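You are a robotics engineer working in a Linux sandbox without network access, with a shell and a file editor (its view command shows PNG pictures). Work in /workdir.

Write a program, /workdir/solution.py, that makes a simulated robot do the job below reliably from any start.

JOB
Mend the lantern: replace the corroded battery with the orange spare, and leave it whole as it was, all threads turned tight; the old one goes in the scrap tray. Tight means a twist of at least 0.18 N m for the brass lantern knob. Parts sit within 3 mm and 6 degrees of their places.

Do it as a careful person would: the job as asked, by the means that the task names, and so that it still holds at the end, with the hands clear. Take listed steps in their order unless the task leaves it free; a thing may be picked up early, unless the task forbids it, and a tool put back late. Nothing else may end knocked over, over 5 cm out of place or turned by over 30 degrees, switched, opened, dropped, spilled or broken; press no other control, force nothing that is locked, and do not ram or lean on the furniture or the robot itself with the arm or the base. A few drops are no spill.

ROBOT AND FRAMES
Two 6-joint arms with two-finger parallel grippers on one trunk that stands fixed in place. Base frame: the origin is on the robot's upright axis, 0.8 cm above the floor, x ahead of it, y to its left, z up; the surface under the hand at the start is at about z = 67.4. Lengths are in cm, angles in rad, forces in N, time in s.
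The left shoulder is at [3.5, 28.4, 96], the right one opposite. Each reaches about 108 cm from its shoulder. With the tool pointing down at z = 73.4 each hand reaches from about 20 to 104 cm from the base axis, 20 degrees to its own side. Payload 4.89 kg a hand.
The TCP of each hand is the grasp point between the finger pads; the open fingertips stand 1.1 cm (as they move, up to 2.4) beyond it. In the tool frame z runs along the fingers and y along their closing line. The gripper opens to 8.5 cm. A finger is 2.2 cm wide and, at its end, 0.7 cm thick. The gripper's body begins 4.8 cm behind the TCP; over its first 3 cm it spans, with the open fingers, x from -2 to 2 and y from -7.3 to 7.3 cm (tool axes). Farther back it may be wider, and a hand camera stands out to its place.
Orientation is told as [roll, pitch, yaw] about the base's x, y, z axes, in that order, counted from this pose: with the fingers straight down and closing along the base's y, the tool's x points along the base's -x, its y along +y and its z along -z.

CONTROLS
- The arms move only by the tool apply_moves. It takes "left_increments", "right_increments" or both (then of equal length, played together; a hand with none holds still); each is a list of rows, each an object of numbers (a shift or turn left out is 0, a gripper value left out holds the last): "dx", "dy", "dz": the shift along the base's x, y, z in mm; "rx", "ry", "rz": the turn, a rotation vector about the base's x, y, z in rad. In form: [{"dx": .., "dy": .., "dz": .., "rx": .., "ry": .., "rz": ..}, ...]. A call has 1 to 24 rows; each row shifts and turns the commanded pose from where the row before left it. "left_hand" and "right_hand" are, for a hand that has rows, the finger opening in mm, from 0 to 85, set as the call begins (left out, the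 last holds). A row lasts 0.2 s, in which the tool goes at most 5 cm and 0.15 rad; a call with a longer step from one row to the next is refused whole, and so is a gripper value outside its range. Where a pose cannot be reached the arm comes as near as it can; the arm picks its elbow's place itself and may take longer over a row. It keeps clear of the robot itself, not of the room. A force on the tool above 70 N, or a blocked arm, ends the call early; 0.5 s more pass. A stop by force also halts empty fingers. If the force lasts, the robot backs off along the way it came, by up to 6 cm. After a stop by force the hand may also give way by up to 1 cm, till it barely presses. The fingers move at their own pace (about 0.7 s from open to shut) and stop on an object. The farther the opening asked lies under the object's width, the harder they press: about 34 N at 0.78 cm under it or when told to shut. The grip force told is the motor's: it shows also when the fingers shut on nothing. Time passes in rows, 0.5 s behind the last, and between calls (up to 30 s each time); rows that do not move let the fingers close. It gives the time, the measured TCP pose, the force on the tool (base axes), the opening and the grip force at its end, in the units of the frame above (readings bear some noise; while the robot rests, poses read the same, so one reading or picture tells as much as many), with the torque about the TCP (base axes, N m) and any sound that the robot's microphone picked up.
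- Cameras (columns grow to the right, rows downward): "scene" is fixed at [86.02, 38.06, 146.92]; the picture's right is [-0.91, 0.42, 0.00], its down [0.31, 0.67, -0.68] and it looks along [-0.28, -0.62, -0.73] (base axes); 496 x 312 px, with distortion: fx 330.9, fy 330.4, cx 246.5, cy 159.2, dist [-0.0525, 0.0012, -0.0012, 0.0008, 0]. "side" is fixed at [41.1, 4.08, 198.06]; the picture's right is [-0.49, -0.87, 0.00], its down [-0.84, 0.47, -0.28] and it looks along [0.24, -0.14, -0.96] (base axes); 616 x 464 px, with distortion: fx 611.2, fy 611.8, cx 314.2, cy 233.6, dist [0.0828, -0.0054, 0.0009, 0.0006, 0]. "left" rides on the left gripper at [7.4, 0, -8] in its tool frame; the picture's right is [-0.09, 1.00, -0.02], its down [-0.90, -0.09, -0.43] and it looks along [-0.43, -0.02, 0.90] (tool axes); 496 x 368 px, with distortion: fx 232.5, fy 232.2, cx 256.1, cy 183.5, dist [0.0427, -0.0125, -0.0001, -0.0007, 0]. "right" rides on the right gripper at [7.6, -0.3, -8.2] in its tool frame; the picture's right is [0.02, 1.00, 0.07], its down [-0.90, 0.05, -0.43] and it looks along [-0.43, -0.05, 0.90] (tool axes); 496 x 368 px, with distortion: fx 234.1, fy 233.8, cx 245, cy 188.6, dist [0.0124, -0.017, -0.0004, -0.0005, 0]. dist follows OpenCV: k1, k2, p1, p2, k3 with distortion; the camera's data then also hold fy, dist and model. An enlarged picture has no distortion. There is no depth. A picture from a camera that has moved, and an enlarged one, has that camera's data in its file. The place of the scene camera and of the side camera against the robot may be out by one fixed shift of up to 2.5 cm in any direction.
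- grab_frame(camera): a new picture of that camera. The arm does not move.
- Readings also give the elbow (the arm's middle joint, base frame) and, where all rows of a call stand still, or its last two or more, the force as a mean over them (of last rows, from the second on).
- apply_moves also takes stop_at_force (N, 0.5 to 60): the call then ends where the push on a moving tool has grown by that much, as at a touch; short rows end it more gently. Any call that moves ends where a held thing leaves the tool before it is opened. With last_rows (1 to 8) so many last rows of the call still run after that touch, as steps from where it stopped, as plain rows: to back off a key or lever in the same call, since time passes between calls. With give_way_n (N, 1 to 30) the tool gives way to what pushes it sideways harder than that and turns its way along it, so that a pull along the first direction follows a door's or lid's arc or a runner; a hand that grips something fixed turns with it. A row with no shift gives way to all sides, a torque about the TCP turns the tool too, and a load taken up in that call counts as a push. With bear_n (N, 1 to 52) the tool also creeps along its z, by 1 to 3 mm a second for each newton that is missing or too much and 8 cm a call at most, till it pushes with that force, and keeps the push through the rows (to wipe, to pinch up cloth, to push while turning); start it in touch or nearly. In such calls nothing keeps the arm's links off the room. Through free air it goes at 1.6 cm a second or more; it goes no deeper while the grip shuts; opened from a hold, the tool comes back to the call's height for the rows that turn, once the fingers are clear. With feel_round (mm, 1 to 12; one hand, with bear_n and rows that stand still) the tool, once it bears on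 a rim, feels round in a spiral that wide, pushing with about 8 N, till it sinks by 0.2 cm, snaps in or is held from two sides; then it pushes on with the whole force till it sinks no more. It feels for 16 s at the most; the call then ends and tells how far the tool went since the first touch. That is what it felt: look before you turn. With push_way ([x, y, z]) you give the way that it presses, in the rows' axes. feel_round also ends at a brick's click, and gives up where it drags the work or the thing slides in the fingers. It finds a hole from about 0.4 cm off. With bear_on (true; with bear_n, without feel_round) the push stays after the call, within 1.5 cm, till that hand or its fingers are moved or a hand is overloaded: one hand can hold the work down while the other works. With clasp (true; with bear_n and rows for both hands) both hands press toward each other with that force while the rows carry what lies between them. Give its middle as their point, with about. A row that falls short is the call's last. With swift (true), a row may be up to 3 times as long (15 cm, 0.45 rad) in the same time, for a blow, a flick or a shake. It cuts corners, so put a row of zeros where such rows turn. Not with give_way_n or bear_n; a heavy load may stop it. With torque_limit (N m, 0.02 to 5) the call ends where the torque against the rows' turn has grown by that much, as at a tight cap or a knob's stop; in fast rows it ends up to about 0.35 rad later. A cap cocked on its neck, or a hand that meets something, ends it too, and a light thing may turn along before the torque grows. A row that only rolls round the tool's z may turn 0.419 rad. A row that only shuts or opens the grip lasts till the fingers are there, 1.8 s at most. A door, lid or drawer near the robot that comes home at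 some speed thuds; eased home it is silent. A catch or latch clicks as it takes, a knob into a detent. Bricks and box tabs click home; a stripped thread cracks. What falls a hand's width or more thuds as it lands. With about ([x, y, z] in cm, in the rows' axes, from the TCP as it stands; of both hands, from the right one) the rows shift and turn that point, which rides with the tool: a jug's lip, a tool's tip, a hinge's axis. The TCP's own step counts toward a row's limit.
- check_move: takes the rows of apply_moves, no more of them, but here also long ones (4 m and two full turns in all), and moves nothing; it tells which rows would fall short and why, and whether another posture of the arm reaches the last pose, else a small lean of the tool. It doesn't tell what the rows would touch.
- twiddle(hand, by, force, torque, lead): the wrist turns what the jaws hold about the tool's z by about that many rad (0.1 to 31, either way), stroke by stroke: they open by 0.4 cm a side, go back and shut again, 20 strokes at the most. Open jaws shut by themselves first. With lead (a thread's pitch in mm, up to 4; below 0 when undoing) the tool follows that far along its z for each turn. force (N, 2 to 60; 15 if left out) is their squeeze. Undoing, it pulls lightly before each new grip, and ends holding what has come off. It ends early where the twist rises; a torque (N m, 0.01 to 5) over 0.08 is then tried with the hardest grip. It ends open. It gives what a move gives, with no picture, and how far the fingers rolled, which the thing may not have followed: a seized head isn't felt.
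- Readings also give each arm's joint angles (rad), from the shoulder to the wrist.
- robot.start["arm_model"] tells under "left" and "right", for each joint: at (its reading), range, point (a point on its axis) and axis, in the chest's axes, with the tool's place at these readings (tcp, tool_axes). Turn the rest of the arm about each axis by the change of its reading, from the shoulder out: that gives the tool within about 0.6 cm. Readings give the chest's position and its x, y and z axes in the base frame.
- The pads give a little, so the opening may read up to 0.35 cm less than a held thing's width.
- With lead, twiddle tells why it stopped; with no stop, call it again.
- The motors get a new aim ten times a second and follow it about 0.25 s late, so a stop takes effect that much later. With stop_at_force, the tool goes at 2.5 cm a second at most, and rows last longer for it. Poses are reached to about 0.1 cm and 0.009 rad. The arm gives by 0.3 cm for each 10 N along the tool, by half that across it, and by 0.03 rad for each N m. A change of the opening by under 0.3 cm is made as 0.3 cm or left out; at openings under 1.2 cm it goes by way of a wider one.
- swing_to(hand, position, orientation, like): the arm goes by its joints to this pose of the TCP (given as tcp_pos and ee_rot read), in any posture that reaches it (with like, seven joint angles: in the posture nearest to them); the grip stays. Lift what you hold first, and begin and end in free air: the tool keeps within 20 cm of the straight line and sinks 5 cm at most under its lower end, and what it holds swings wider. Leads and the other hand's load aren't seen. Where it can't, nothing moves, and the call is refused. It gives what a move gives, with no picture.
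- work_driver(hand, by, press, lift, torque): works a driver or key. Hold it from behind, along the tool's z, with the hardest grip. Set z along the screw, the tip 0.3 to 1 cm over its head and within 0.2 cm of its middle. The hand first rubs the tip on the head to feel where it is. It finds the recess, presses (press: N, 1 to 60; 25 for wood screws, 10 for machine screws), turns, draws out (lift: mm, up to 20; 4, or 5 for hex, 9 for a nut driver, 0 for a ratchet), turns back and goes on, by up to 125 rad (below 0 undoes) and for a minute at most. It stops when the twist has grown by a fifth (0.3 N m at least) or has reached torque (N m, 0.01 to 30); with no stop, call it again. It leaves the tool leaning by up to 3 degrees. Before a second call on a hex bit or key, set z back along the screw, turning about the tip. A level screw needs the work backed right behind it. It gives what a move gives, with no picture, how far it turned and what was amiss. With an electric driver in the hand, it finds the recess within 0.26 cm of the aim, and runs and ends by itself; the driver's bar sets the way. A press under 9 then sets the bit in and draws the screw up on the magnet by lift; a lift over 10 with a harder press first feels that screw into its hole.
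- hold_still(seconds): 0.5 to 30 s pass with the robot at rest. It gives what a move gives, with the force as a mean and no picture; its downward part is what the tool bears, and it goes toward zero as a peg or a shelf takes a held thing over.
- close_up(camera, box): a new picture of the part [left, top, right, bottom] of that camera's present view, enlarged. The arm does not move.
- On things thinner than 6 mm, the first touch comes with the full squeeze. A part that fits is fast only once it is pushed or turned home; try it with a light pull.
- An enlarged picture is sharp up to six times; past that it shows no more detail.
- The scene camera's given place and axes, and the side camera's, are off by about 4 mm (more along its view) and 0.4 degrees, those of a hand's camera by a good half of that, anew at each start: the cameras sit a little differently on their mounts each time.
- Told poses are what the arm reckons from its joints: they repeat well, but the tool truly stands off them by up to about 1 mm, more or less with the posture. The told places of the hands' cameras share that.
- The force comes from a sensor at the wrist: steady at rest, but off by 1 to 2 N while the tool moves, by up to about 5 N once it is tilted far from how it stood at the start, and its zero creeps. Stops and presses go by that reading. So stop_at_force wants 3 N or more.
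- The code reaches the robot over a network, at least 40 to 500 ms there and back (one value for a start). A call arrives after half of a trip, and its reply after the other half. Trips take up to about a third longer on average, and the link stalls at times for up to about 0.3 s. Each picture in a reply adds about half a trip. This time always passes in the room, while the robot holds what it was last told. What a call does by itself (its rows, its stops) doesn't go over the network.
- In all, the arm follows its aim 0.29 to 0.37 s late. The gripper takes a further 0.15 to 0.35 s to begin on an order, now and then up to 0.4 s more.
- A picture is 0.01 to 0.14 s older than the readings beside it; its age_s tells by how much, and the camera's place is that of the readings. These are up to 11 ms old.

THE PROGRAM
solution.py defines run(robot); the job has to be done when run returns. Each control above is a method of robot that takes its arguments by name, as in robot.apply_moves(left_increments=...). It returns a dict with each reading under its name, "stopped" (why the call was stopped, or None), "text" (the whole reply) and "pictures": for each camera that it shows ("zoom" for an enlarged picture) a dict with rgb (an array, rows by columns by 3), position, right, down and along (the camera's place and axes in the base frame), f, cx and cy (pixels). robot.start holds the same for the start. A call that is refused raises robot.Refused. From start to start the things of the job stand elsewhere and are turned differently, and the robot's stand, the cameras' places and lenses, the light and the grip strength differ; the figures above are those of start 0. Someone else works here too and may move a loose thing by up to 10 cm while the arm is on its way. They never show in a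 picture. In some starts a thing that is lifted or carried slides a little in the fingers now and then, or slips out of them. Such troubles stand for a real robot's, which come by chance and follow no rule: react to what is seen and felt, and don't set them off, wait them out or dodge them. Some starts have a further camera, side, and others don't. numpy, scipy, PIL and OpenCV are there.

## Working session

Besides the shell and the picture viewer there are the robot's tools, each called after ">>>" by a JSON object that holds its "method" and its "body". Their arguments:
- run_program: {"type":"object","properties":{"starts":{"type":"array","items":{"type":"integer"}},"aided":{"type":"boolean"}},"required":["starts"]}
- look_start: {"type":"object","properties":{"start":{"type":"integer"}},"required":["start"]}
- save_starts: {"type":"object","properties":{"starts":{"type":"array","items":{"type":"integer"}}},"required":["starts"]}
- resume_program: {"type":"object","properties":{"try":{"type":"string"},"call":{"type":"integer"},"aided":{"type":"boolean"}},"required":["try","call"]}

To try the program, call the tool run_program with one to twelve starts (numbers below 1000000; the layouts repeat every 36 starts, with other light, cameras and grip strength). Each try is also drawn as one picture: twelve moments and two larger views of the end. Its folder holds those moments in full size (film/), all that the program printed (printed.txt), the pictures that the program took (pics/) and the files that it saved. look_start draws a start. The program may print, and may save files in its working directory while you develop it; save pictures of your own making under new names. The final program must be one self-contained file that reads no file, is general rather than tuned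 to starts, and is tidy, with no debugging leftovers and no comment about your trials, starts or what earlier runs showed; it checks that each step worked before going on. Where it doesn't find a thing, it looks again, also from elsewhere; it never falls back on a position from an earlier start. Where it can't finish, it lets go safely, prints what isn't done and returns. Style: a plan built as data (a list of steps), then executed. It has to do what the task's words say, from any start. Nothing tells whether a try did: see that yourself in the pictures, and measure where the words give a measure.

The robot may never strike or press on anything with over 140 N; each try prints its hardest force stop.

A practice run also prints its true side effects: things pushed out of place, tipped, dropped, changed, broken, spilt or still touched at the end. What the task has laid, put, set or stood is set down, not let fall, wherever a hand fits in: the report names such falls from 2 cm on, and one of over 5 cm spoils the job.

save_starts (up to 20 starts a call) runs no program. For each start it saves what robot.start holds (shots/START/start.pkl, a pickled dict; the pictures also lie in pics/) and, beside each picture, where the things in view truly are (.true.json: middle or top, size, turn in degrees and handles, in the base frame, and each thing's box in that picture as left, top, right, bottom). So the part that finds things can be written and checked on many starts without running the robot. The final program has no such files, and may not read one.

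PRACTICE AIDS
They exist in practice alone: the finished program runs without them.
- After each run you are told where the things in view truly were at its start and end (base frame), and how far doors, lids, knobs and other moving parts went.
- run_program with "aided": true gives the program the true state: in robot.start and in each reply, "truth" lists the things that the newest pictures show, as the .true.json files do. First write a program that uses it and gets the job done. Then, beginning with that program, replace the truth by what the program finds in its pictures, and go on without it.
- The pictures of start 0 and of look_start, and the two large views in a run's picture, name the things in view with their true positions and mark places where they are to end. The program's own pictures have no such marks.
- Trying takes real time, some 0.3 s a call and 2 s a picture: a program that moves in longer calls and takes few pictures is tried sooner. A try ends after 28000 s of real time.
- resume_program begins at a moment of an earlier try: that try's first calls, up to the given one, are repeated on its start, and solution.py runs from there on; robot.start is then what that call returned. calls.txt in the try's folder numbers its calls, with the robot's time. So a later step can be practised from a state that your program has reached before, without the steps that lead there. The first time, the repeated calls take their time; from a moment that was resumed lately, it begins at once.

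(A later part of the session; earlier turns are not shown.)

>>> {"method": "run_program", "body": {"starts": [0,2,3,5,7,9,10,11,12,14,17,18], "aided": true}}

```text
start 0: the program ran to its end; ended at 182 s after 69 calls; force stops 0; side effects: none; picture: runs/018_start0/film.png
truly, at the start (base frame, cm): cast lantern foot middle [84.7, -14.9, 72.9], turned -37.0 degrees; clear lantern globe middle [84.7, -14.9, 72.2], turned -37.0 degrees; solar lantern hood middle [84.7, -14.9, 76.1], turned -37.0 degrees; orange spare middle [79.1, 9.1, 71.0], turned 138.0 degrees; brass lantern knob middle [84.7, -14.9, 78.1], turned 175.0 degrees; corroded battery middle [83.7, -14.2, 72.5], turned -37.0 degrees; scrap top [80.3, -36.1, 67.8], turned -107.0 degrees; spare cell holder middle [80.9, 8.6, 68.7], turned -120.0 degrees; scrap tray middle [80.3, -36.1, 68.5], turned -107.0 degrees
truly, at the end (base frame, cm): cast lantern foot middle [84.8, -14.9, 72.9], turned -37.0 degrees; clear lantern globe middle [84.8, -14.9, 72.2], turned -37.0 degrees; solar lantern hood middle [84.8, -14.9, 76.1], turned -37.0 degrees; orange spare middle [79.1, 9.1, 71.0], turned 138.0 degrees; brass lantern knob middle [77.8, -6.5, 68.3], turned 116.0 degrees; corroded battery middle [83.8, -14.2, 72.5], turned -37.0 degrees; scrap top [80.3, -36.1, 67.8], turned -107.0 degrees; spare cell holder middle [80.9, 8.6, 68.7], turned -120.0 degrees; blank sheet middle [101.3, -20.8, 67.4], its own corners [[96.4, -9.3, 67.4], [92.8, -30.0, 67.4], [106.2, -32.3, 67.4], [109.8, -11.6, 67.4]], 100% lying open; circuit drawing middle [101.2, -21.3, 67.5], its own corners [[96.6, -9.6, 67.5], [92.4, -30.3, 67.5], [105.8, -33.0, 67.6], [110.0, -12.4, 67.5]], 100%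 lying open; scrap tray middle [80.3, -36.1, 68.5], turned -107.0 degrees; tachometer button middle [97.0, -37.1, 70.2], slid to -0.0 (shut 0.0, open 0.2); optical tachometer middle [98.2, -37.0, 68.8], turned -87.0 degrees; solar transmitter board middle [116.1, -5.8, 68.1], turned -101.0 degrees; white rotor middle [115.3, -22.7, 70.0], turned -151.0 degrees; black plastic cover middle [117.8, 2.0, 68.4], turned -101.0 degrees
truly, parts that move: tachometer button slides from 0 (shut) to 2 (open) mm: -0 at the start, -0 to -0 on the way, -0 at the end; tester jaw slides from 9 (shut) to 0 (open) mm: 0 at the start, 0 to 0 on the way, 0 at the end; light meter power button slides from 0 (shut) to 2 (open) mm: -0 at the start, -0 to -0 on the way, -0 at the end; flashlight button slides from 0 (shut) to 2 (open) mm: -0 at the start, -0 to -0 on the way, -0 at the end
solution.py", line 1407, in g
    try: r=f(self,*a,**k)
           ~^^^^^^^^^^^^^
  File "solution.py", line 969, in grip_stance
    return self.stance(arm, part.grip_point, leans, self.standing()[1:], part.seat_yaw, self.seat_yaws(part))
           ~~~~~~~~~~~^^^^^^^^^^^^^^^^^^^^^^^^^^^^^^^^^^^^^^^^^^^^^^^^^^^^^^^^^^^^^^^^^^^^^^^^^^^^^^^^^^^^^^^
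  File "solution.py", line 729, in stance
    bearing = arm.bearing(tcp_for(0.0, 0.0))
                          ~~~~~~~^^^^^^^^^^
  File "solution.py", line 644, in grip_point
    above_middle = max(body.height / 2 - self.grip * body.scale[2] + 0.8, 0.4)
                       ^^^^^^^^^^^
AttributeError: 'NoneType' object has no attribute 'height'

start 2: the program ran to its end; ended at 222 s after 103 calls; force stops 0; side effects: none; picture: runs/018_start2/film.png
truly, at the start (base frame, cm): cast lantern foot middle [81.4, 5.7, 75.9], turned -87.0 degrees; clear lantern globe middle [81.4, 5.7, 75.2], turned -87.0 degrees; solar lantern hood middle [81.4, 5.7, 78.9], turned -87.0 degrees; orange spare middle [87.8, 23.3, 74.1], turned -80.0 degrees; brass lantern knob middle [81.4, 5.7, 80.8], turned -87.0 degrees; corroded battery middle [81.4, 7.0, 75.5], turned -87.0 degrees; scrap top [88.9, -26.4, 71.1], turned -97.0 degrees; scrap tray middle [88.9, -26.4, 71.8], turned -97.0 degrees; battery tester middle [103.5, -32.5, 72.0], turned -81.0 degrees; tester jaw middle [105.3, -34.9, 72.9], slid to 0.0 (shut 0.8, open 0.0)
truly, at the end (base frame, cm): cast lantern foot middle [81.4, 5.8, 75.9], turned -87.0 degrees; clear lantern globe middle [81.4, 5.8, 75.2], turned -87.0 degrees; solar lantern hood middle [81.4, 5.8, 78.9], turned -87.0 degrees; orange spare middle [87.8, 23.3, 74.1], turned -80.0 degrees; brass lantern knob middle [82.2, 16.8, 71.6], turned -11.0 degrees; corroded battery middle [81.4, 7.0, 75.5], turned -87.0 degrees; scrap top [88.9, -26.4, 71.1], turned -97.0 degrees; spare cell holder middle [88.3, 24.6, 71.9], turned -43.0 degrees; light meter power button middle [101.7, 27.6, 73.0], slid to -0.0 (shut 0.0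, open 0.2); light meter middle [105.1, 28.1, 72.3], turned -82.0 degrees; blank sheet middle [108.0, -4.1, 70.7], its own corners [[101.1, 6.2, 70.7], [101.3, -14.5, 70.7], [114.8, -14.4, 70.7], [114.6, 6.3, 70.7]], 100% lying open; circuit drawing middle [107.9, -4.6, 70.8], its own corners [[101.4, 5.9, 70.8], [101.0, -14.9, 70.8], [114.4, -15.1, 70.9], [114.9, 5.6, 70.8]], 100% lying open; red flashlight middle [105.8, 45.3, 72.3], turned 8.0 degrees; copper pickup ring middle [119.1, 3.4, 71.3], turned to 0.7 degrees (shut -20.0, open 20.0); solar transmitter board middle [121.3, 11.4, 71.5], turned -99.0 degrees; black plastic cover middle [123.7, 22.2, 71.7], turned -57.0 degrees
truly, parts that move: tester jaw slides from 8 (shut) to 0 (open) mm: 0 at the start, 0 to 0 on the way, 0 at the end; light meter power button slides from 0 (shut) to 2 (open) mm: -0 at the start, -0 to -0 on the way, -0 at the end; tachometer button slides from 0 (shut) to 2 (open) mm: -0 at the start, -0 to -0 on the way, -0 at the end; copper pickup ring turns from -20 (shut) to 20 (open) degrees: 0.7 at the start, 0.7 to 0.7 on the way, 0.7 at the end
Trouble: stopped in row 5 (left hand): the held thing left the tool; the commanded pose is now the measured one
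solution.py", line 1407, in g
    try: r=f(self,*a,**k)
           ~^^^^^^^^^^^^^
  File "solution.py", line 969, in grip_stance
    return self.stance(arm, part.grip_point, leans, self.standing()[1:], part.seat_yaw, self.seat_yaws(part))
           ~~~~~~~~~~~^^^^^^^^^^^^^^^^^^^^^^^^^^^^^^^^^^^^^^^^^^^^^^^^^^^^^^^^^^^^^^^^^^^^^^^^^^^^^^^^^^^^^^^
  File "solution.py", line 729, in stance
    bearing = arm.bearing(tcp_for(0.0, 0.0))
                          ~~~~~~~^^^^^^^^^^
  File "solution.py", line 644, in grip_point
    above_middle = max(body.height / 2 - self.grip * body.scale[2] + 0.8, 0.4)
                       ^^^^^^^^^^^
AttributeError: 'NoneType' object has no attribute 'height'

start 3: the program ran to its end; ended at 161 s after 72 calls; force stops 0; side effects: none; picture: runs/018_start3/film.png
truly, at the start (base frame, cm): cast lantern foot middle [79.9, 34.5, 72.9], turned -77.0 degrees; clear lantern globe middle [79.9, 34.5, 72.3], turned -77.0 degrees; solar lantern hood middle [79.9, 34.5, 75.8], turned -77.0 degrees; orange spare middle [78.5, 49.1, 71.2], turned -29.0 degrees; brass lantern knob middle [79.9, 34.5, 77.7], turned -77.0 degrees; corroded battery middle [79.6, 35.7, 72.5], turned -77.0 degrees; scrap top [91.6, 6.6, 68.2], turned -68.0 degrees; scrap tray middle [91.6, 6.6, 68.9], turned -68.0 degrees; spare cell holder middle [76.7, 51.5, 69.0], turned -95.0 degrees
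truly, at the end (base frame, cm): cast lantern foot middle [79.9, 34.5, 72.9], turned -76.0 degrees; clear lantern globe middle [79.9, 34.5, 72.3], turned -76.0 degrees; solar lantern hood middle [79.9, 34.5, 75.8], turned -76.0 degrees; orange spare middle [78.5, 49.1, 71.2], turned -29.0 degrees; brass lantern knob middle [88.2, 25.1, 68.7], turned -177.0 degrees; corroded battery middle [79.6, 35.7, 72.5], turned -76.0 degrees; scrap top [91.6, 6.6, 68.2], turned -68.0 degrees; circuit drawing middle [104.1, 27.5, 67.9], its own corners [[95.5, 36.1, 67.9], [99.8, 16.2, 67.9], [112.7, 18.9, 68.0], [108.4, 38.9, 67.9]], 100% lying open; blank sheet middle [104.0, 28.0, 67.9], its own corners [[95.1, 36.4, 67.9], [100.0, 16.6, 67.9], [112.9, 19.7, 67.9], [108.0, 39.5, 67.9]], 100% lying open; scrap tray middle [91.6, 6.6, 68.9], turned -68.0 degrees; tachometer button middle [109.4, 6.2, 70.6], slid to -0.0 (shut 0.0, open 0.2); optical tachometer middle [110.0, 7.0, 69.2], turned -35.0 degrees; copper pickup ring middle [113.7, 36.6, 68.4], turned to -0.0 degrees (shut -20.0, open 20.0); spare cell holder middle [76.7, 51.5, 69.0], turned -95.0 degrees; tile-mounted pulse motor middle [117.0, 30.4, 70.7], turned -79.0 degrees; white rotor middle [118.3, 27.2, 70.4], turned -92.0 degrees
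truly, parts that move: copper pickup ring turns from -20 (shut) to 20 (open) degrees: -0 at the start, -0 to -0 on the way, -0 at the end; tachometer button slides from 0 (shut) to 2 (open) mm: -0 at the start, -0 to -0 on the way, -0 at the end
solution.py", line 1407, in g
    try: r=f(self,*a,**k)
           ~^^^^^^^^^^^^^
  File "solution.py", line 969, in grip_stance
    return self.stance(arm, part.grip_point, leans, self.standing()[1:], part.seat_yaw, self.seat_yaws(part))
           ~~~~~~~~~~~^^^^^^^^^^^^^^^^^^^^^^^^^^^^^^^^^^^^^^^^^^^^^^^^^^^^^^^^^^^^^^^^^^^^^^^^^^^^^^^^^^^^^^^
  File "solution.py", line 729, in stance
    bearing = arm.bearing(tcp_for(0.0, 0.0))
                          ~~~~~~~^^^^^^^^^^
  File "solution.py", line 644, in grip_point
    above_middle = max(body.height / 2 - self.grip * body.scale[2] + 0.8, 0.4)
                       ^^^^^^^^^^^
AttributeError: 'NoneType' object has no attribute 'height'

start 5: the program ran to its end; ended at 141 s after 67 calls; force stops 0; side effects: none; picture: runs/018_start5/film.png
truly, at the start (base frame, cm): cast lantern foot middle [73.4, 37.9, 69.8], turned -69.0 degrees; clear lantern globe middle [73.4, 37.9, 69.1], turned -69.0 degrees; solar lantern hood middle [73.4, 37.9, 72.7], turned -69.0 degrees; orange spare middle [70.0, 50.2, 68.1], turned 34.0 degrees; brass lantern knob middle [73.4, 37.9, 74.6], turned 39.0 degrees; corroded battery middle [73.0, 39.1, 69.4], turned -69.0 degrees; scrap top [83.6, 11.8, 65.2], turned -111.0 degrees; spare cell holder middle [69.7, 50.0, 66.0], turned -59.0 degrees
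truly, at the end (base frame, cm): cast lantern foot middle [73.4, 37.9, 69.8], turned -68.0 degrees; clear lantern globe middle [73.4, 37.9, 69.1], turned -68.0 degrees; solar lantern hood middle [73.4, 37.9, 72.7], turned -68.0 degrees; orange spare middle [70.0, 50.2, 68.1], turned 34.0 degrees; brass lantern knob middle [82.3, 29.6, 65.6], turned 28.0 degrees; corroded battery middle [73.0, 39.0, 69.4], turned -68.0 degrees; scrap top [83.6, 11.8, 65.2], turned -111.0 degrees; blank sheet middle [97.8, 29.9, 64.8], its own corners [[89.0, 37.9, 64.8], [94.0, 18.6, 64.8], [106.6, 21.8, 64.8], [101.5, 41.2, 64.8]], 100% lying open; circuit drawing middle [97.9, 29.4, 64.9], its own corners [[89.3, 37.7, 64.9], [93.8, 18.2, 64.8], [106.4, 21.1, 65.0], [102.0, 40.6, 64.9]], 100% lying open; scrap tray middle [83.6, 11.8, 65.9], turned -111.0 degrees; spare cell holder middle [69.7, 50.0, 66.0], turned -59.0 degrees; tachometer button middle [99.5, 10.3, 67.5], slid to -0.0 (shut 0.0, open 0.2); optical tachometer middle [100.6, 10.7, 66.2], turned -72.0 degrees; copper pickup ring middle [107.6, 41.6, 65.2], turned to -2.7 degrees (shut -20.0, open 20.0); tile-mounted pulse motor middle [112.5, 36.0, 67.9], turned -65.0 degrees; yellow rotor middle [112.9, 21.6, 66.8], turned -111.0 degrees
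truly, parts that move: copper pickup ring turns from -20 (shut) to 20 (open) degrees: -2.7 at the start, -2.7 to -2.7 on the way, -2.7 at the end; pickup leads turns from -4 (shut) to 30 (open) degrees: -1.2 at the start, -1.2 to -1.2 on the way, -1.2 at the end; tachometer button slides from 0 (shut) to 2 (open) mm: -0 at the start, -0 to -0 on the way, -0 at the end
solution.py", line 1407, in g
    try: r=f(self,*a,**k)
           ~^^^^^^^^^^^^^
  File "solution.py", line 969, in grip_stance
    return self.stance(arm, part.grip_point, leans, self.standing()[1:], part.seat_yaw, self.seat_yaws(part))
           ~~~~~~~~~~~^^^^^^^^^^^^^^^^^^^^^^^^^^^^^^^^^^^^^^^^^^^^^^^^^^^^^^^^^^^^^^^^^^^^^^^^^^^^^^^^^^^^^^^
  File "solution.py", line 729, in stance
    bearing = arm.bearing(tcp_for(0.0, 0.0))
                          ~~~~~~~^^^^^^^^^^
  File "solution.py", line 644, in grip_point
    above_middle = max(body.height / 2 - self.grip * body.scale[2] + 0.8, 0.4)
                       ^^^^^^^^^^^
AttributeError: 'NoneType' object has no attribute 'height'

start 7: the program ran to its end; ended at 188 s after 73 calls; force stops 0; side effects: none; picture: runs/018_start7/film.png
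truly, at the start (base frame, cm): cast lantern foot middle [83.0, -8.9, 72.1], turned -63.0 degrees; clear lantern globe middle [83.0, -8.9, 71.5], turned -63.0 degrees; solar lantern hood middle [83.0, -8.9, 75.0], turned -63.0 degrees; orange spare middle [86.3, 13.8, 70.4], turned 77.0 degrees; brass lantern knob middle [83.0, -8.9, 76.9], turned -41.0 degrees; corroded battery middle [82.5, -7.8, 71.8], turned -63.0 degrees; scrap top [82.5, -36.3, 67.6], turned -69.0 degrees; scrap tray middle [82.5, -36.3, 68.3], turned -69.0 degrees; spare cell holder middle [86.8, 15.4, 68.3], turned -108.0 degrees; battery middle [88.9, -52.0, 68.2], turned 1.0 degrees; battery middle [88.6, -54.3, 68.2], turned 1.0 degrees
truly, at the end (base frame, cm): cast lantern foot middle [83.1, -8.9, 72.1], turned -63.0 degrees; clear lantern globe middle [83.1, -8.9, 71.5], turned -63.0 degrees; solar lantern hood middle [83.1, -8.9, 75.0], turned -63.0 degrees; orange spare middle [86.3, 13.8, 70.4], turned 77.0 degrees; brass lantern knob middle [80.7, 1.8, 68.0], turned -51.0 degrees; corroded battery middle [82.5, -7.8, 71.8], turned -63.0 degrees; scrap top [82.5, -36.3, 67.6], turned -69.0 degrees; spare cell holder middle [86.8, 15.4, 68.3], turned -108.0 degrees; light meter power button middle [97.7, 21.3, 69.4], slid to -0.0 (shut 0.0, open 0.2); blank sheet middle [98.7, -17.9, 67.2], its own corners [[93.3, -7.0, 67.2], [90.9, -27.2, 67.2], [104.0, -28.8, 67.2], [106.4, -8.5, 67.2]], 100% lying open; circuit drawing middle [98.6, -18.4, 67.3], its own corners [[93.5, -7.4, 67.2], [90.5, -27.5, 67.2], [103.6, -29.4, 67.4], [106.6, -9.3, 67.3]], 100% lying open; light meter middle [100.9, 21.3, 68.7], turned -91.0 degrees; solar transmitter board middle [109.8, -2.9,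 68.0], turned -104.0 degrees; copper pickup ring middle [109.9, -7.2, 67.7], turned to 0.6 degrees (shut -20.0, open 20.0); pickup leads middle [109.8, -10.5, 68.0], turned to 0.6 degrees (shut -4.0, open 30.0); tile-mounted pulse motor middle [110.8, -13.8, 69.9], turned -98.0 degrees
truly, parts that move: copper pickup ring turns from -20 (shut) to 20 (open) degrees: 0.6 at the start, 0.6 to 0.6 on the way, 0.6 at the end; tachometer button slides from 0 (shut) to 2 (open) mm: -0 at the start, -0 to -0 on the way, -0 at the end; light meter power button slides from 0 (shut) to 2 (open) mm: -0 at the start, -0 to -0 on the way, -0 at the end; flashlight button slides from 0 (shut) to 2 (open) mm: -0 at the start, -0 to -0 on the way, -0 at the end; pickup leads turns from -4 (shut) to 30 (open) degrees: 0.6 at the start, 0.6 to 0.6 on the way, 0.6 at the end
solution.py", line 1407, in g
    try: r=f(self,*a,**k)
           ~^^^^^^^^^^^^^
  File "solution.py", line 969, in grip_stance
    return self.stance(arm, part.grip_point, leans, self.standing()[1:], part.seat_yaw, self.seat_yaws(part))
           ~~~~~~~~~~~^^^^^^^^^^^^^^^^^^^^^^^^^^^^^^^^^^^^^^^^^^^^^^^^^^^^^^^^^^^^^^^^^^^^^^^^^^^^^^^^^^^^^^^
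  File "solution.py", line 729, in stance
    bearing = arm.bearing(tcp_for(0.0, 0.0))
                          ~~~~~~~^^^^^^^^^^
  File "solution.py", line 644, in grip_point
    above_middle = max(body.height / 2 - self.grip * body.scale[2] + 0.8, 0.4)
                       ^^^^^^^^^^^
AttributeError: 'NoneType' object has no attribute 'height'

start 9: the program ran to its end; ended at 223 s after 96 calls; force stops 0; side effects: none; picture: runs/018_start9/film.png
truly, at the start (base frame, cm): cast lantern foot middle [85.9, -2.2, 78.0], turned -98.0 degrees; clear lantern globe middle [85.9, -2.2, 77.2], turned -98.0 degrees; solar lantern hood middle [85.9, -2.2, 81.1], turned -98.0 degrees; orange spare middle [93.8, 11.1, 76.1], turned 165.0 degrees; brass lantern knob middle [85.9, -2.2, 83.2], turned -61.0 degrees; corroded battery middle [86.1, -1.0, 77.5], turned -98.0 degrees; scrap top [86.6, -30.6, 72.9], turned -101.0 degrees
truly, at the end (base frame, cm): cast lantern foot middle [83.9, -3.0, 78.0], turned -95.0 degrees; clear lantern globe middle [83.9, -2.9, 77.2], turned -95.0 degrees; solar lantern hood middle [77.0, -12.3, 73.6], turned -100.0 degrees; orange spare middle [93.8, 11.1, 76.1], turned 165.0 degrees; brass lantern knob middle [90.5, -18.5, 73.5], turned -121.0 degrees; corroded battery middle [84.0, -1.8, 77.5], turned -95.0 degrees; scrap top [86.6, -30.6, 72.9], turned -101.0 degrees; scrap tray middle [86.6, -30.6, 73.7], turned -101.0 degrees; tachometer button middle [102.9, -27.6, 75.5], slid to -0.0 (shut 0.0, open 0.2); circuit drawing middle [106.2, -14.4, 72.6], its own corners [[101.4, -2.9, 72.6], [97.6, -23.4, 72.6], [110.9, -25.9, 72.8], [114.7, -5.3, 72.6]], 100% lying open; blank sheet middle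 [106.3, -13.9, 72.6], its own corners [[101.1, -2.5, 72.6], [98.0, -23.2, 72.6], [111.4, -25.2, 72.6], [114.5, -4.6, 72.6]], 100% lying open; optical tachometer middle [103.9, -27.8, 74.0], turned -100.0 degrees; spare cell holder middle [94.7, 12.6, 73.8], turned -122.0 degrees; battery tester middle [99.9, -42.3, 73.9], turned -99.0 degrees; tester jaw middle [101.0, -45.1, 74.8], slid to 0.0 (shut 0.8, open 0.0); pickup leads middle [117.9, -6.7, 73.4], turned to 0.2 degrees (shut -4.0, open 30.0)
truly, parts that move: tachometer button slides from 0 (shut) to 2 (open) mm: -0 at the start, -0 to -0 on the way, -0 at the end; pickup leads turns from -4 (shut) to 30 (open) degrees: 0.2 at the start, 0.2 to 0.2 on the way, 0.2 at the end; copper pickup ring turns from -20 (shut) to 20 (open) degrees: 0.1 at the start, 0.1 to 0.1 on the way, 0.1 at the end; tester jaw slides from 8 (shut) to 0 (open) mm: 0 at the start, 0 to 0 on the way, 0 at the end
solution.py", line 1407, in g
    try: r=f(self,*a,**k)
           ~^^^^^^^^^^^^^
  File "solution.py", line 969, in grip_stance
    return self.stance(arm, part.grip_point, leans, self.standing()[1:], part.seat_yaw, self.seat_yaws(part))
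           ~~~~~~~~~~~^^^^^^^^^^^^^^^^^^^^^^^^^^^^^^^^^^^^^^^^^^^^^^^^^^^^^^^^^^^^^^^^^^^^^^^^^^^^^^^^^^^^^^^
  File "solution.py", line 729, in stance
    bearing = arm.bearing(tcp_for(0.0, 0.0))
                          ~~~~~~~^^^^^^^^^^
  File "solution.py", line 644, in grip_point
    above_middle = max(body.height / 2 - self.grip * body.scale[2] + 0.8, 0.4)
                       ^^^^^^^^^^^
AttributeError: 'NoneType' object has no attribute 'height'

start 10: the program ran to its end; ended at 142 s after 60 calls; force stops 5, the hardest at 118 N; side effects: gl hood is still touched; gl knob is still touched; gl knob was turned back after it was tightened; picture: runs/018_start10/film.png
truly, at the start (base frame, cm): cast lantern foot middle [81.1, 29.9, 72.6], turned -135.0 degrees; clear lantern globe middle [81.1, 29.9, 71.9], turned -135.0 degrees; solar lantern hood middle [81.1, 29.9, 75.4], turned -135.0 degrees; orange spare middle [80.4, 42.8, 70.8], turned -113.0 degrees; brass lantern knob middle [81.1, 29.9, 77.4], turned -19.0 degrees; corroded battery middle [81.9, 30.7, 72.2], turned -135.0 degrees; scrap top [88.3, 4.9, 67.9], turned -114.0 degrees; spare cell holder middle [79.5, 44.1, 68.7], turned -111.0 degrees
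truly, at the end (base frame, cm): cast lantern foot middle [47.8, 48.0, 93.0], turned 75.0 degrees; clear lantern globe middle [47.8, 48.0, 92.4], turned 75.0 degrees; solar lantern hood middle [47.8, 48.1, 95.9], turned 75.0 degrees; orange spare middle [80.4, 42.8, 70.8], turned -113.0 degrees; brass lantern knob middle [47.8, 48.0, 97.9], turned 135.0 degrees; corroded battery middle [47.5, 46.9, 92.7], turned 74.0 degrees; scrap top [88.3, 4.9, 67.9], turned -114.0 degrees; spare cell holder middle [79.5, 44.1, 68.7], turned -111.0 degrees
truly, parts that move: light meter power button slides from 0 (shut) to 2 (open) mm: -0 at the start, -0 to -0 on the way, -0 at the end; copper pickup ring turns from -20 (shut) to 20 (open) degrees: -2.6 at the start, -2.6 to -2.6 on the way, -2.6 at the end; flashlight button slides from 0 (shut) to 2 (open) mm: -0 at the start, -0 to -0 on the way, -0 at the end
Trouble: stopped in row 5 (left hand): the force on the tool passed its limit at 101 N (the readings are from after the stop); the commanded pose is now the measured one
Trouble: stopped in row 5 (left hand): the force on the tool passed its limit at 112 N (the readings are from after the stop); the commanded pose is now the measured one
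Trouble: stopped in row 5 (left hand): the force on the tool passed its limit at 106 N (the readings are from after the stop); the commanded pose is now the measured one
Trouble: stopped in row 4 (left hand): the force on the tool passed its limit at 70 N (the readings are from after the stop); the commanded pose is now the measured one
Trouble: stopped in row 5 (left hand): the force on the tool passed its limit at 118 N (the readings are from after the stop); the commanded pose is now the measured one
Not done: put the knob aside; put the hood aside; put the globe aside; lay the old battery in the scrap tray; put the spare in; put the globe back; put the hood back; set the knob on the rod; screw the knob tight; stand the lantern where it was; look the work over; take the hands away.

start 11: the program ran to its end; ended at 186 s after 73 calls; force stops 0; side effects: none; picture: runs/018_start11/film.png
truly, at the start (base frame, cm): cast lantern foot middle [78.5, -15.4, 74.5], turned -116.0 degrees; clear lantern globe middle [78.5, -15.4, 73.7], turned -116.0 degrees; solar lantern hood middle [78.5, -15.4, 77.5], turned -116.0 degrees; orange spare middle [82.9, 10.9, 72.6], turned -30.0 degrees; brass lantern knob middle [78.5, -15.4, 79.5], turned 37.0 degrees; corroded battery middle [79.0, -14.3, 74.0], turned -116.0 degrees; scrap top [77.7, -28.9, 69.5], turned -83.0 degrees; scrap tray middle [77.7, -28.9, 70.2], turned -83.0 degrees; spare cell holder middle [83.8, 14.0, 70.3], turned -85.0 degrees
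truly, at the end (base frame, cm): cast lantern foot middle [78.4, -15.4, 74.5], turned -116.0 degrees; clear lantern globe middle [78.4, -15.4, 73.7], turned -116.0 degrees; solar lantern hood middle [78.4, -15.4, 77.5], turned -116.0 degrees; orange spare middle [82.9, 10.9, 72.6], turned -30.0 degrees; brass lantern knob middle [83.0, -5.7, 70.0], turned -47.0 degrees; corroded battery middle [78.9, -14.3, 74.0], turned -116.0 degrees; scrap top [77.7, -28.9, 69.5], turned -83.0 degrees; blank sheet middle [96.0, -16.2, 69.1], its own corners [[90.7, -5.1, 69.1], [88.0, -25.5, 69.1], [101.2, -27.2, 69.1], [104.0, -6.8, 69.1]], 100% lying open; circuit drawing middle [95.9, -16.7, 69.2], its own corners [[91.0, -5.4, 69.2], [87.6, -25.7, 69.2], [100.8, -27.9, 69.3], [104.1, -7.6, 69.2]], 100% lying open; spare cell holder middle [83.8, 14.0, 70.3], turned -85.0 degrees; scrap tray middle [77.7, -28.9, 70.2], turned -83.0 degrees; copper pickup ring middle [107.0, -6.7, 69.7], turned to 0.1 degrees (shut -20.0, open 20.0); tile-mounted pulse motor middle [108.4, -13.5, 72.0], turned -95.0 degrees; tachometer button middle [93.5, -32.0, 72.1], slid to -0.0 (shut 0.0, open 0.2); optical tachometer middle [94.5, -31.8, 70.6], turned -81.0 degrees; light meter power button middle [97.6, 21.1, 71.2], slid to -0.0 (shut 0.0, open 0.2)
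truly, parts that move: tachometer button slides from 0 (shut) to 2 (open) mm: -0 at the start, -0 to -0 on the way, -0 at the end; pickup leads turns from -4 (shut) to 30 (open) degrees: 0.3 at the start, 0.3 to 0.3 on the way, 0.3 at the end; copper pickup ring turns from -20 (shut) to 20 (open) degrees: 0.1 at the start, 0.1 to 0.1 on the way, 0.1 at the end; light meter power button slides from 0 (shut) to 2 (open) mm: -0 at the start, -0 to -0 on the way, -0 at the end
solution.py", line 1407, in g
    try: r=f(self,*a,**k)
           ~^^^^^^^^^^^^^
  File "solution.py", line 969, in grip_stance
    return self.stance(arm, part.grip_point, leans, self.standing()[1:], part.seat_yaw, self.seat_yaws(part))
           ~~~~~~~~~~~^^^^^^^^^^^^^^^^^^^^^^^^^^^^^^^^^^^^^^^^^^^^^^^^^^^^^^^^^^^^^^^^^^^^^^^^^^^^^^^^^^^^^^^
  File "solution.py", line 729, in stance
    bearing = arm.bearing(tcp_for(0.0, 0.0))
                          ~~~~~~~^^^^^^^^^^
  File "solution.py", line 644, in grip_point
    above_middle = max(body.height / 2 - self.grip * body.scale[2] + 0.8, 0.4)
                       ^^^^^^^^^^^
AttributeError: 'NoneType' object has no attribute 'height'

start 12: the program ran to its end; ended at 165 s after 75 calls; force stops 0; side effects: none; picture: runs/018_start12/film.png
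truly, at the start (base frame, cm): cast lantern foot middle [81.0, 10.1, 78.0], turned -114.0 degrees; clear lantern globe middle [81.0, 10.1, 77.3], turned -114.0 degrees; solar lantern hood middle [81.0, 10.1, 81.1], turned -114.0 degrees; orange spare middle [74.9, 34.2, 76.1], turned 4.0 degrees; brass lantern knob middle [81.0, 10.1, 83.2], turned 140.0 degrees; corroded battery middle [81.5, 11.2, 77.6], turned -114.0 degrees; scrap top [72.7, -12.8, 72.9], turned -112.0 degrees; scrap tray middle [72.7, -12.8, 73.7], turned -112.0 degrees; spare cell holder middle [76.4, 34.0, 73.8], turned -82.0 degrees; battery middle [88.1, -35.9, 73.6], turned 21.0 degrees; light meter middle [92.6, 42.0, 74.0], turned -136.0 degrees; battery middle [88.7, -38.2, 73.6], turned 21.0 degrees; red flashlight middle [92.2, 53.2, 74.2], turned 10.0 degrees
truly, at the end (base frame, cm): cast lantern foot middle [81.0, 10.1, 78.0], turned -114.0 degrees; clear lantern globe middle [81.0, 10.1, 77.3], turned -114.0 degrees; solar lantern hood middle [81.0, 10.1, 81.1], turned -114.0 degrees; orange spare middle [74.9, 34.2, 76.1], turned 4.0 degrees; brass lantern knob middle [73.3, 2.5, 73.5], turned 59.0 degrees; corroded battery middle [81.5, 11.2, 77.6], turned -114.0 degrees; scrap top [72.7, -12.8, 72.9], turned -112.0 degrees; scrap tray middle [72.7, -12.8, 73.7], turned -112.0 degrees; circuit drawing middle [96.3, 4.6, 72.6], its own corners [[89.6, 15.1, 72.6], [89.3, -5.8, 72.6], [102.9, -5.9, 72.8], [103.2, 15.0, 72.6]], 100% lying open; blank sheet middle [96.3, 5.1, 72.6], its own corners [[89.3, 15.5, 72.6], [89.7, -5.4, 72.6], [103.2, -5.2, 72.6], [102.9, 15.7, 72.6]], 100% lying open; tachometer button middle [99.2, -12.6, 75.4], slid to -0.0 (shut 0.0, open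 0.2); optical tachometer middle [100.1, -12.6, 74.0], turned -92.0 degrees; spare cell holder middle [76.4, 34.0, 73.8], turned -82.0 degrees; yellow rotor middle [107.6, -4.8, 74.5], turned -108.0 degrees; solar transmitter board middle [104.7, 22.0, 73.3], turned -83.0 degrees; battery tester middle [99.6, -23.9, 74.0], turned -105.0 degrees
truly, parts that move: tachometer button slides from 0 (shut) to 2 (open) mm: -0 at the start, -0 to -0 on the way, -0 at the end; copper pickup ring turns from -20 (shut) to 20 (open) degrees: -0.9 at the start, -0.9 to -0.9 on the way, -0.9 at the end
solution.py", line 1407, in g
    try: r=f(self,*a,**k)
           ~^^^^^^^^^^^^^
  File "solution.py", line 969, in grip_stance
    return self.stance(arm, part.grip_point, leans, self.standing()[1:], part.seat_yaw, self.seat_yaws(part))
           ~~~~~~~~~~~^^^^^^^^^^^^^^^^^^^^^^^^^^^^^^^^^^^^^^^^^^^^^^^^^^^^^^^^^^^^^^^^^^^^^^^^^^^^^^^^^^^^^^^
  File "solution.py", line 729, in stance
    bearing = arm.bearing(tcp_for(0.0, 0.0))
                          ~~~~~~~^^^^^^^^^^
  File "solution.py", line 644, in grip_point
    above_middle = max(body.height / 2 - self.grip * body.scale[2] + 0.8, 0.4)
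                       ^^^^^^^^^^^
AttributeError: 'NoneType' object has no attribute 'height'

start 14: the program ran to its end; ended at 249 s after 102 calls; force stops 0; side effects: none; picture: runs/018_start14/film.png
truly, at the start (base frame, cm): cast lantern foot middle [92.4, -17.9, 75.0], turned -86.0 degrees; clear lantern globe middle [92.4, -17.9, 74.2], turned -86.0 degrees; solar lantern hood middle [92.4, -17.9, 78.0], turned -86.0 degrees; orange spare middle [97.7, 11.0, 73.1], turned -43.0 degrees; brass lantern knob middle [92.4, -17.9, 79.9], turned -86.0 degrees; scrap top [86.7, -35.3, 70.0], turned -95.0 degrees; scrap tray middle [86.7, -35.3, 70.8], turned -95.0 degrees
truly, at the end (base frame, cm): cast lantern foot middle [90.3, -18.3, 75.0], turned -85.0 degrees; clear lantern globe middle [90.3, -18.3, 74.3], turned -85.0 degrees; solar lantern hood middle [82.4, -11.8, 70.7], turned -86.0 degrees; orange spare middle [97.7, 11.0, 73.1], turned -43.0 degrees; brass lantern knob middle [80.9, -23.1, 70.6], turned 144.0 degrees; corroded battery middle [90.2, -17.0, 74.5], turned -85.0 degrees; scrap top [86.7, -35.3, 70.0], turned -95.0 degrees; scrap tray middle [86.7, -35.3, 70.8], turned -95.0 degrees; spare cell holder middle [98.7, 11.3, 70.9], turned -85.0 degrees; blank sheet middle [111.7, -19.4, 69.7], its own corners [[106.2, -8.1, 69.7], [103.7, -29.0, 69.7], [117.2, -30.6, 69.7], [119.8, -9.7, 69.7]], 100% lying open; circuit drawing middle [111.6, -19.9, 69.7], its own corners [[106.4, -8.4, 69.7], [103.3, -29.3, 69.7], [116.8, -31.3, 69.9], [119.9, -10.5, 69.7]], 100% lying open; tachometer button middle [110.1, -39.2, 72.7], slid to -0.0 (shut 0.0, open 0.2); optical tachometer middle [111.3, -39.2, 71.2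], turned -89.0 degrees; pickup leads middle [123.2, -11.6, 70.6], turned to -0.7 degrees (shut -4.0, open 30.0); copper pickup ring middle [123.2, -7.8, 70.1], turned to -1.3 degrees (shut -20.0, open 20.0); tile-mounted pulse motor middle [124.3, -15.3, 72.8], turned -98.0 degrees
truly, parts that move: tachometer button slides from 0 (shut) to 2 (open) mm: -0 at the start, -0 to -0 on the way, -0 at the end; pickup leads turns from -4 (shut) to 30 (open) degrees: -0.7 at the start, -0.7 to -0.7 on the way, -0.7 at the end; copper pickup ring turns from -20 (shut) to 20 (open) degrees: -1.3 at the start, -1.3 to -1.3 on the way, -1.3 at the end; light meter power button slides from 0 (shut) to 2 (open) mm: -0 at the start, -0 to -0 on the way, -0 at the end; flashlight button slides from 0 (shut) to 2 (open) mm: -0 at the start, -0 to -0 on the way, -0 at the end; tester jaw slides from 9 (shut) to 0 (open) mm: 0 at the start, 0 to 0 on the way, 0 at the end
solution.py", line 1407, in g
    try: r=f(self,*a,**k)
           ~^^^^^^^^^^^^^
  File "solution.py", line 969, in grip_stance
    return self.stance(arm, part.grip_point, leans, self.standing()[1:], part.seat_yaw, self.seat_yaws(part))
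           ~~~~~~~~~~~^^^^^^^^^^^^^^^^^^^^^^^^^^^^^^^^^^^^^^^^^^^^^^^^^^^^^^^^^^^^^^^^^^^^^^^^^^^^^^^^^^^^^^^
  File "solution.py", line 729, in stance
    bearing = arm.bearing(tcp_for(0.0, 0.0))
                          ~~~~~~~^^^^^^^^^^
  File "solution.py", line 644, in grip_point
    above_middle = max(body.height / 2 - self.grip * body.scale[2] + 0.8, 0.4)
                       ^^^^^^^^^^^
AttributeError: 'NoneType' object has no attribute 'height'

start 17: the program ran to its end; ended at 167 s after 66 calls; force stops 0; side effects: none; picture: runs/018_start17/film.png
truly, at the start (base frame, cm): cast lantern foot middle [79.2, 26.1, 75.7], turned -71.0 degrees; clear lantern globe middle [79.2, 26.1, 75.0], turned -71.0 degrees; solar lantern hood middle [79.2, 26.1, 78.7], turned -71.0 degrees; orange spare middle [70.5, 43.9, 73.9], turned -107.0 degrees; brass lantern knob middle [79.2, 26.1, 80.8], turned -92.0 degrees; corroded battery middle [78.8, 27.2, 75.3], turned -71.0 degrees; scrap top [81.6, -3.6, 70.9], turned -60.0 degrees; spare cell holder middle [69.8, 45.5, 71.7], turned -67.0 degrees; scrap tray middle [81.6, -3.6, 71.6], turned -60.0 degrees
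truly, at the end (base frame, cm): 
truly, parts that move: tachometer button slides from 0 (shut) to 2 (open) mm: -0 at the start, -0 to -0 on the way, -0 at the end; copper pickup ring turns from -20 (shut) to 20 (open) degrees: -0 at the start, -0 to -0 on the way, -0 at the end; pickup leads turns from -4 (shut) to 30 (open) degrees: 0 at the start, 0 to 0 on the way, 0 at the end
solution.py", line 1407, in g
    try: r=f(self,*a,**k)
           ~^^^^^^^^^^^^^
  File "solution.py", line 969, in grip_stance
    return self.stance(arm, part.grip_point, leans, self.standing()[1:], part.seat_yaw, self.seat_yaws(part))
           ~~~~~~~~~~~^^^^^^^^^^^^^^^^^^^^^^^^^^^^^^^^^^^^^^^^^^^^^^^^^^^^^^^^^^^^^^^^^^^^^^^^^^^^^^^^^^^^^^^
  File "solution.py", line 729, in stance
    bearing = arm.bearing(tcp_for(0.0, 0.0))
                          ~~~~~~~^^^^^^^^^^
  File "solution.py", line 644, in grip_point
    above_middle = max(body.height / 2 - self.grip * body.scale[2] + 0.8, 0.4)
                       ^^^^^^^^^^^
AttributeError: 'NoneType' object has no attribute 'height'

start 18: the program ran to its end; ended at 192 s after 84 calls; force stops 0; side effects: none; picture: runs/018_start18/film.png
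truly, at the start (base frame, cm): cast lantern foot middle [75.0, 6.0, 69.5], turned -135.0 degrees; clear lantern globe middle [75.0, 6.0, 68.8], turned -135.0 degrees; solar lantern hood middle [75.0, 6.0, 72.3], turned -135.0 degrees; orange spare middle [69.4, 31.5, 67.8], turned 173.0 degrees; brass lantern knob middle [75.0, 6.0, 74.1], turned -161.0 degrees; corroded battery middle [75.8, 6.8, 69.1], turned -135.0 degrees; scrap top [76.8, -14.2, 64.9], turned -65.0 degrees; spare cell holder middle [69.1, 33.1, 65.7], turned -81.0 degrees; scrap tray middle [76.8, -14.2, 65.6], turned -65.0 degrees; light meter power button middle [77.1, 44.6, 66.7], slid to -0.0 (shut 0.0, open 0.2); light meter middle [78.8, 47.1, 66.0], turned -34.0 degrees; tachometer button middle [95.4, -7.6, 67.4], slid to -0.0 (shut 0.0, open 0.2); red flashlight middle [86.2, 54.5, 66.0], turned -34.0 degrees; black plastic cover middle [95.8, 37.8, 65.5], turned -91.0 degrees; optical tachometer middle [96.0, -6.8, 66.0], turned -36.0 degrees; battery tester middle [98.2, -19.8, 65.8], turned -65.0 degrees
truly, at the end (base frame, cm): cast lantern foot middle [75.0, 6.0, 69.5], turned -135.0 degrees; clear lantern globe middle [75.0, 6.0, 68.8], turned -135.0 degrees; solar lantern hood middle [75.0, 6.0, 72.3], turned -135.0 degrees; orange spare middle [69.4, 31.5, 67.8], turned 173.0 degrees; brass lantern knob middle [71.0, -4.3, 65.4], turned 111.0 degrees; corroded battery middle [75.9, 6.8, 69.1], turned -135.0 degrees; scrap top [76.8, -14.2, 64.9], turned -65.0 degrees; scrap tray middle [76.8, -14.2, 65.6], turned -65.0 degrees; tachometer button middle [95.4, -7.6, 67.4], slid to -0.0 (shut 0.0, open 0.2); optical tachometer middle [96.0, -6.8, 66.0], turned -36.0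 degrees; circuit drawing middle [93.9, 10.7, 64.6], its own corners [[85.4, 19.0, 64.6], [89.8, -0.4, 64.6], [102.4, 2.4, 64.7], [98.0, 21.8, 64.6]], 100% lying open; blank sheet middle [93.8, 11.2, 64.6], its own corners [[85.1, 19.2, 64.6], [90.0, 0.0, 64.6], [102.5, 3.2, 64.6], [97.6, 22.4, 64.6]], 100% lying open; battery tester middle [98.2, -19.8, 65.8], turned -65.0 degrees; tester jaw middle [100.5, -21.4, 66.6], slid to 0.0 (shut 0.8, open 0.0); battery middle [99.8, -28.0, 65.5], turned 21.0 degrees; spare cell holder middle [69.1, 33.1, 65.7], turned -81.0 degrees
truly, parts that move: light meter power button slides from 0 (shut) to 2 (open) mm: -0 at the start, -0 to -0 on the way, -0 at the end; tachometer button slides from 0 (shut) to 2 (open) mm: -0 at the start, -0 to -0 on the way, -0 at the end; tester jaw slides from 8 (shut) to 0 (open) mm: 0 at the start, 0 to 0 on the way, 0 at the end; pickup leads turns from -4 (shut) to 30 (open) degrees: -1 at the start, -1 to -1 on the way, -1 at the end; copper pickup ring turns from -20 (shut) to 20 (open) degrees: -2.2 at the start, -2.2 to -2.2 on the way, -2.2 at the end
solution.py", line 1407, in g
    try: r=f(self,*a,**k)
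           ~^^^^^^^^^^^^^
  File "solution.py", line 969, in grip_stance
    return self.stance(arm, part.grip_point, leans, self.standing()[1:], part.seat_yaw, self.seat_yaws(part))
           ~~~~~~~~~~~^^^^^^^^^^^^^^^^^^^^^^^^^^^^^^^^^^^^^^^^^^^^^^^^^^^^^^^^^^^^^^^^^^^^^^^^^^^^^^^^^^^^^^^
  File "solution.py", line 729, in stance
    bearing = arm.bearing(tcp_for(0.0, 0.0))
                          ~~~~~~~^^^^^^^^^^
  File "solution.py", line 644, in grip_point
    above_middle = max(body.height / 2 - self.grip * body.scale[2] + 0.8, 0.4)
                       ^^^^^^^^^^^
AttributeError: 'NoneType' object has no attribute 'height'
```

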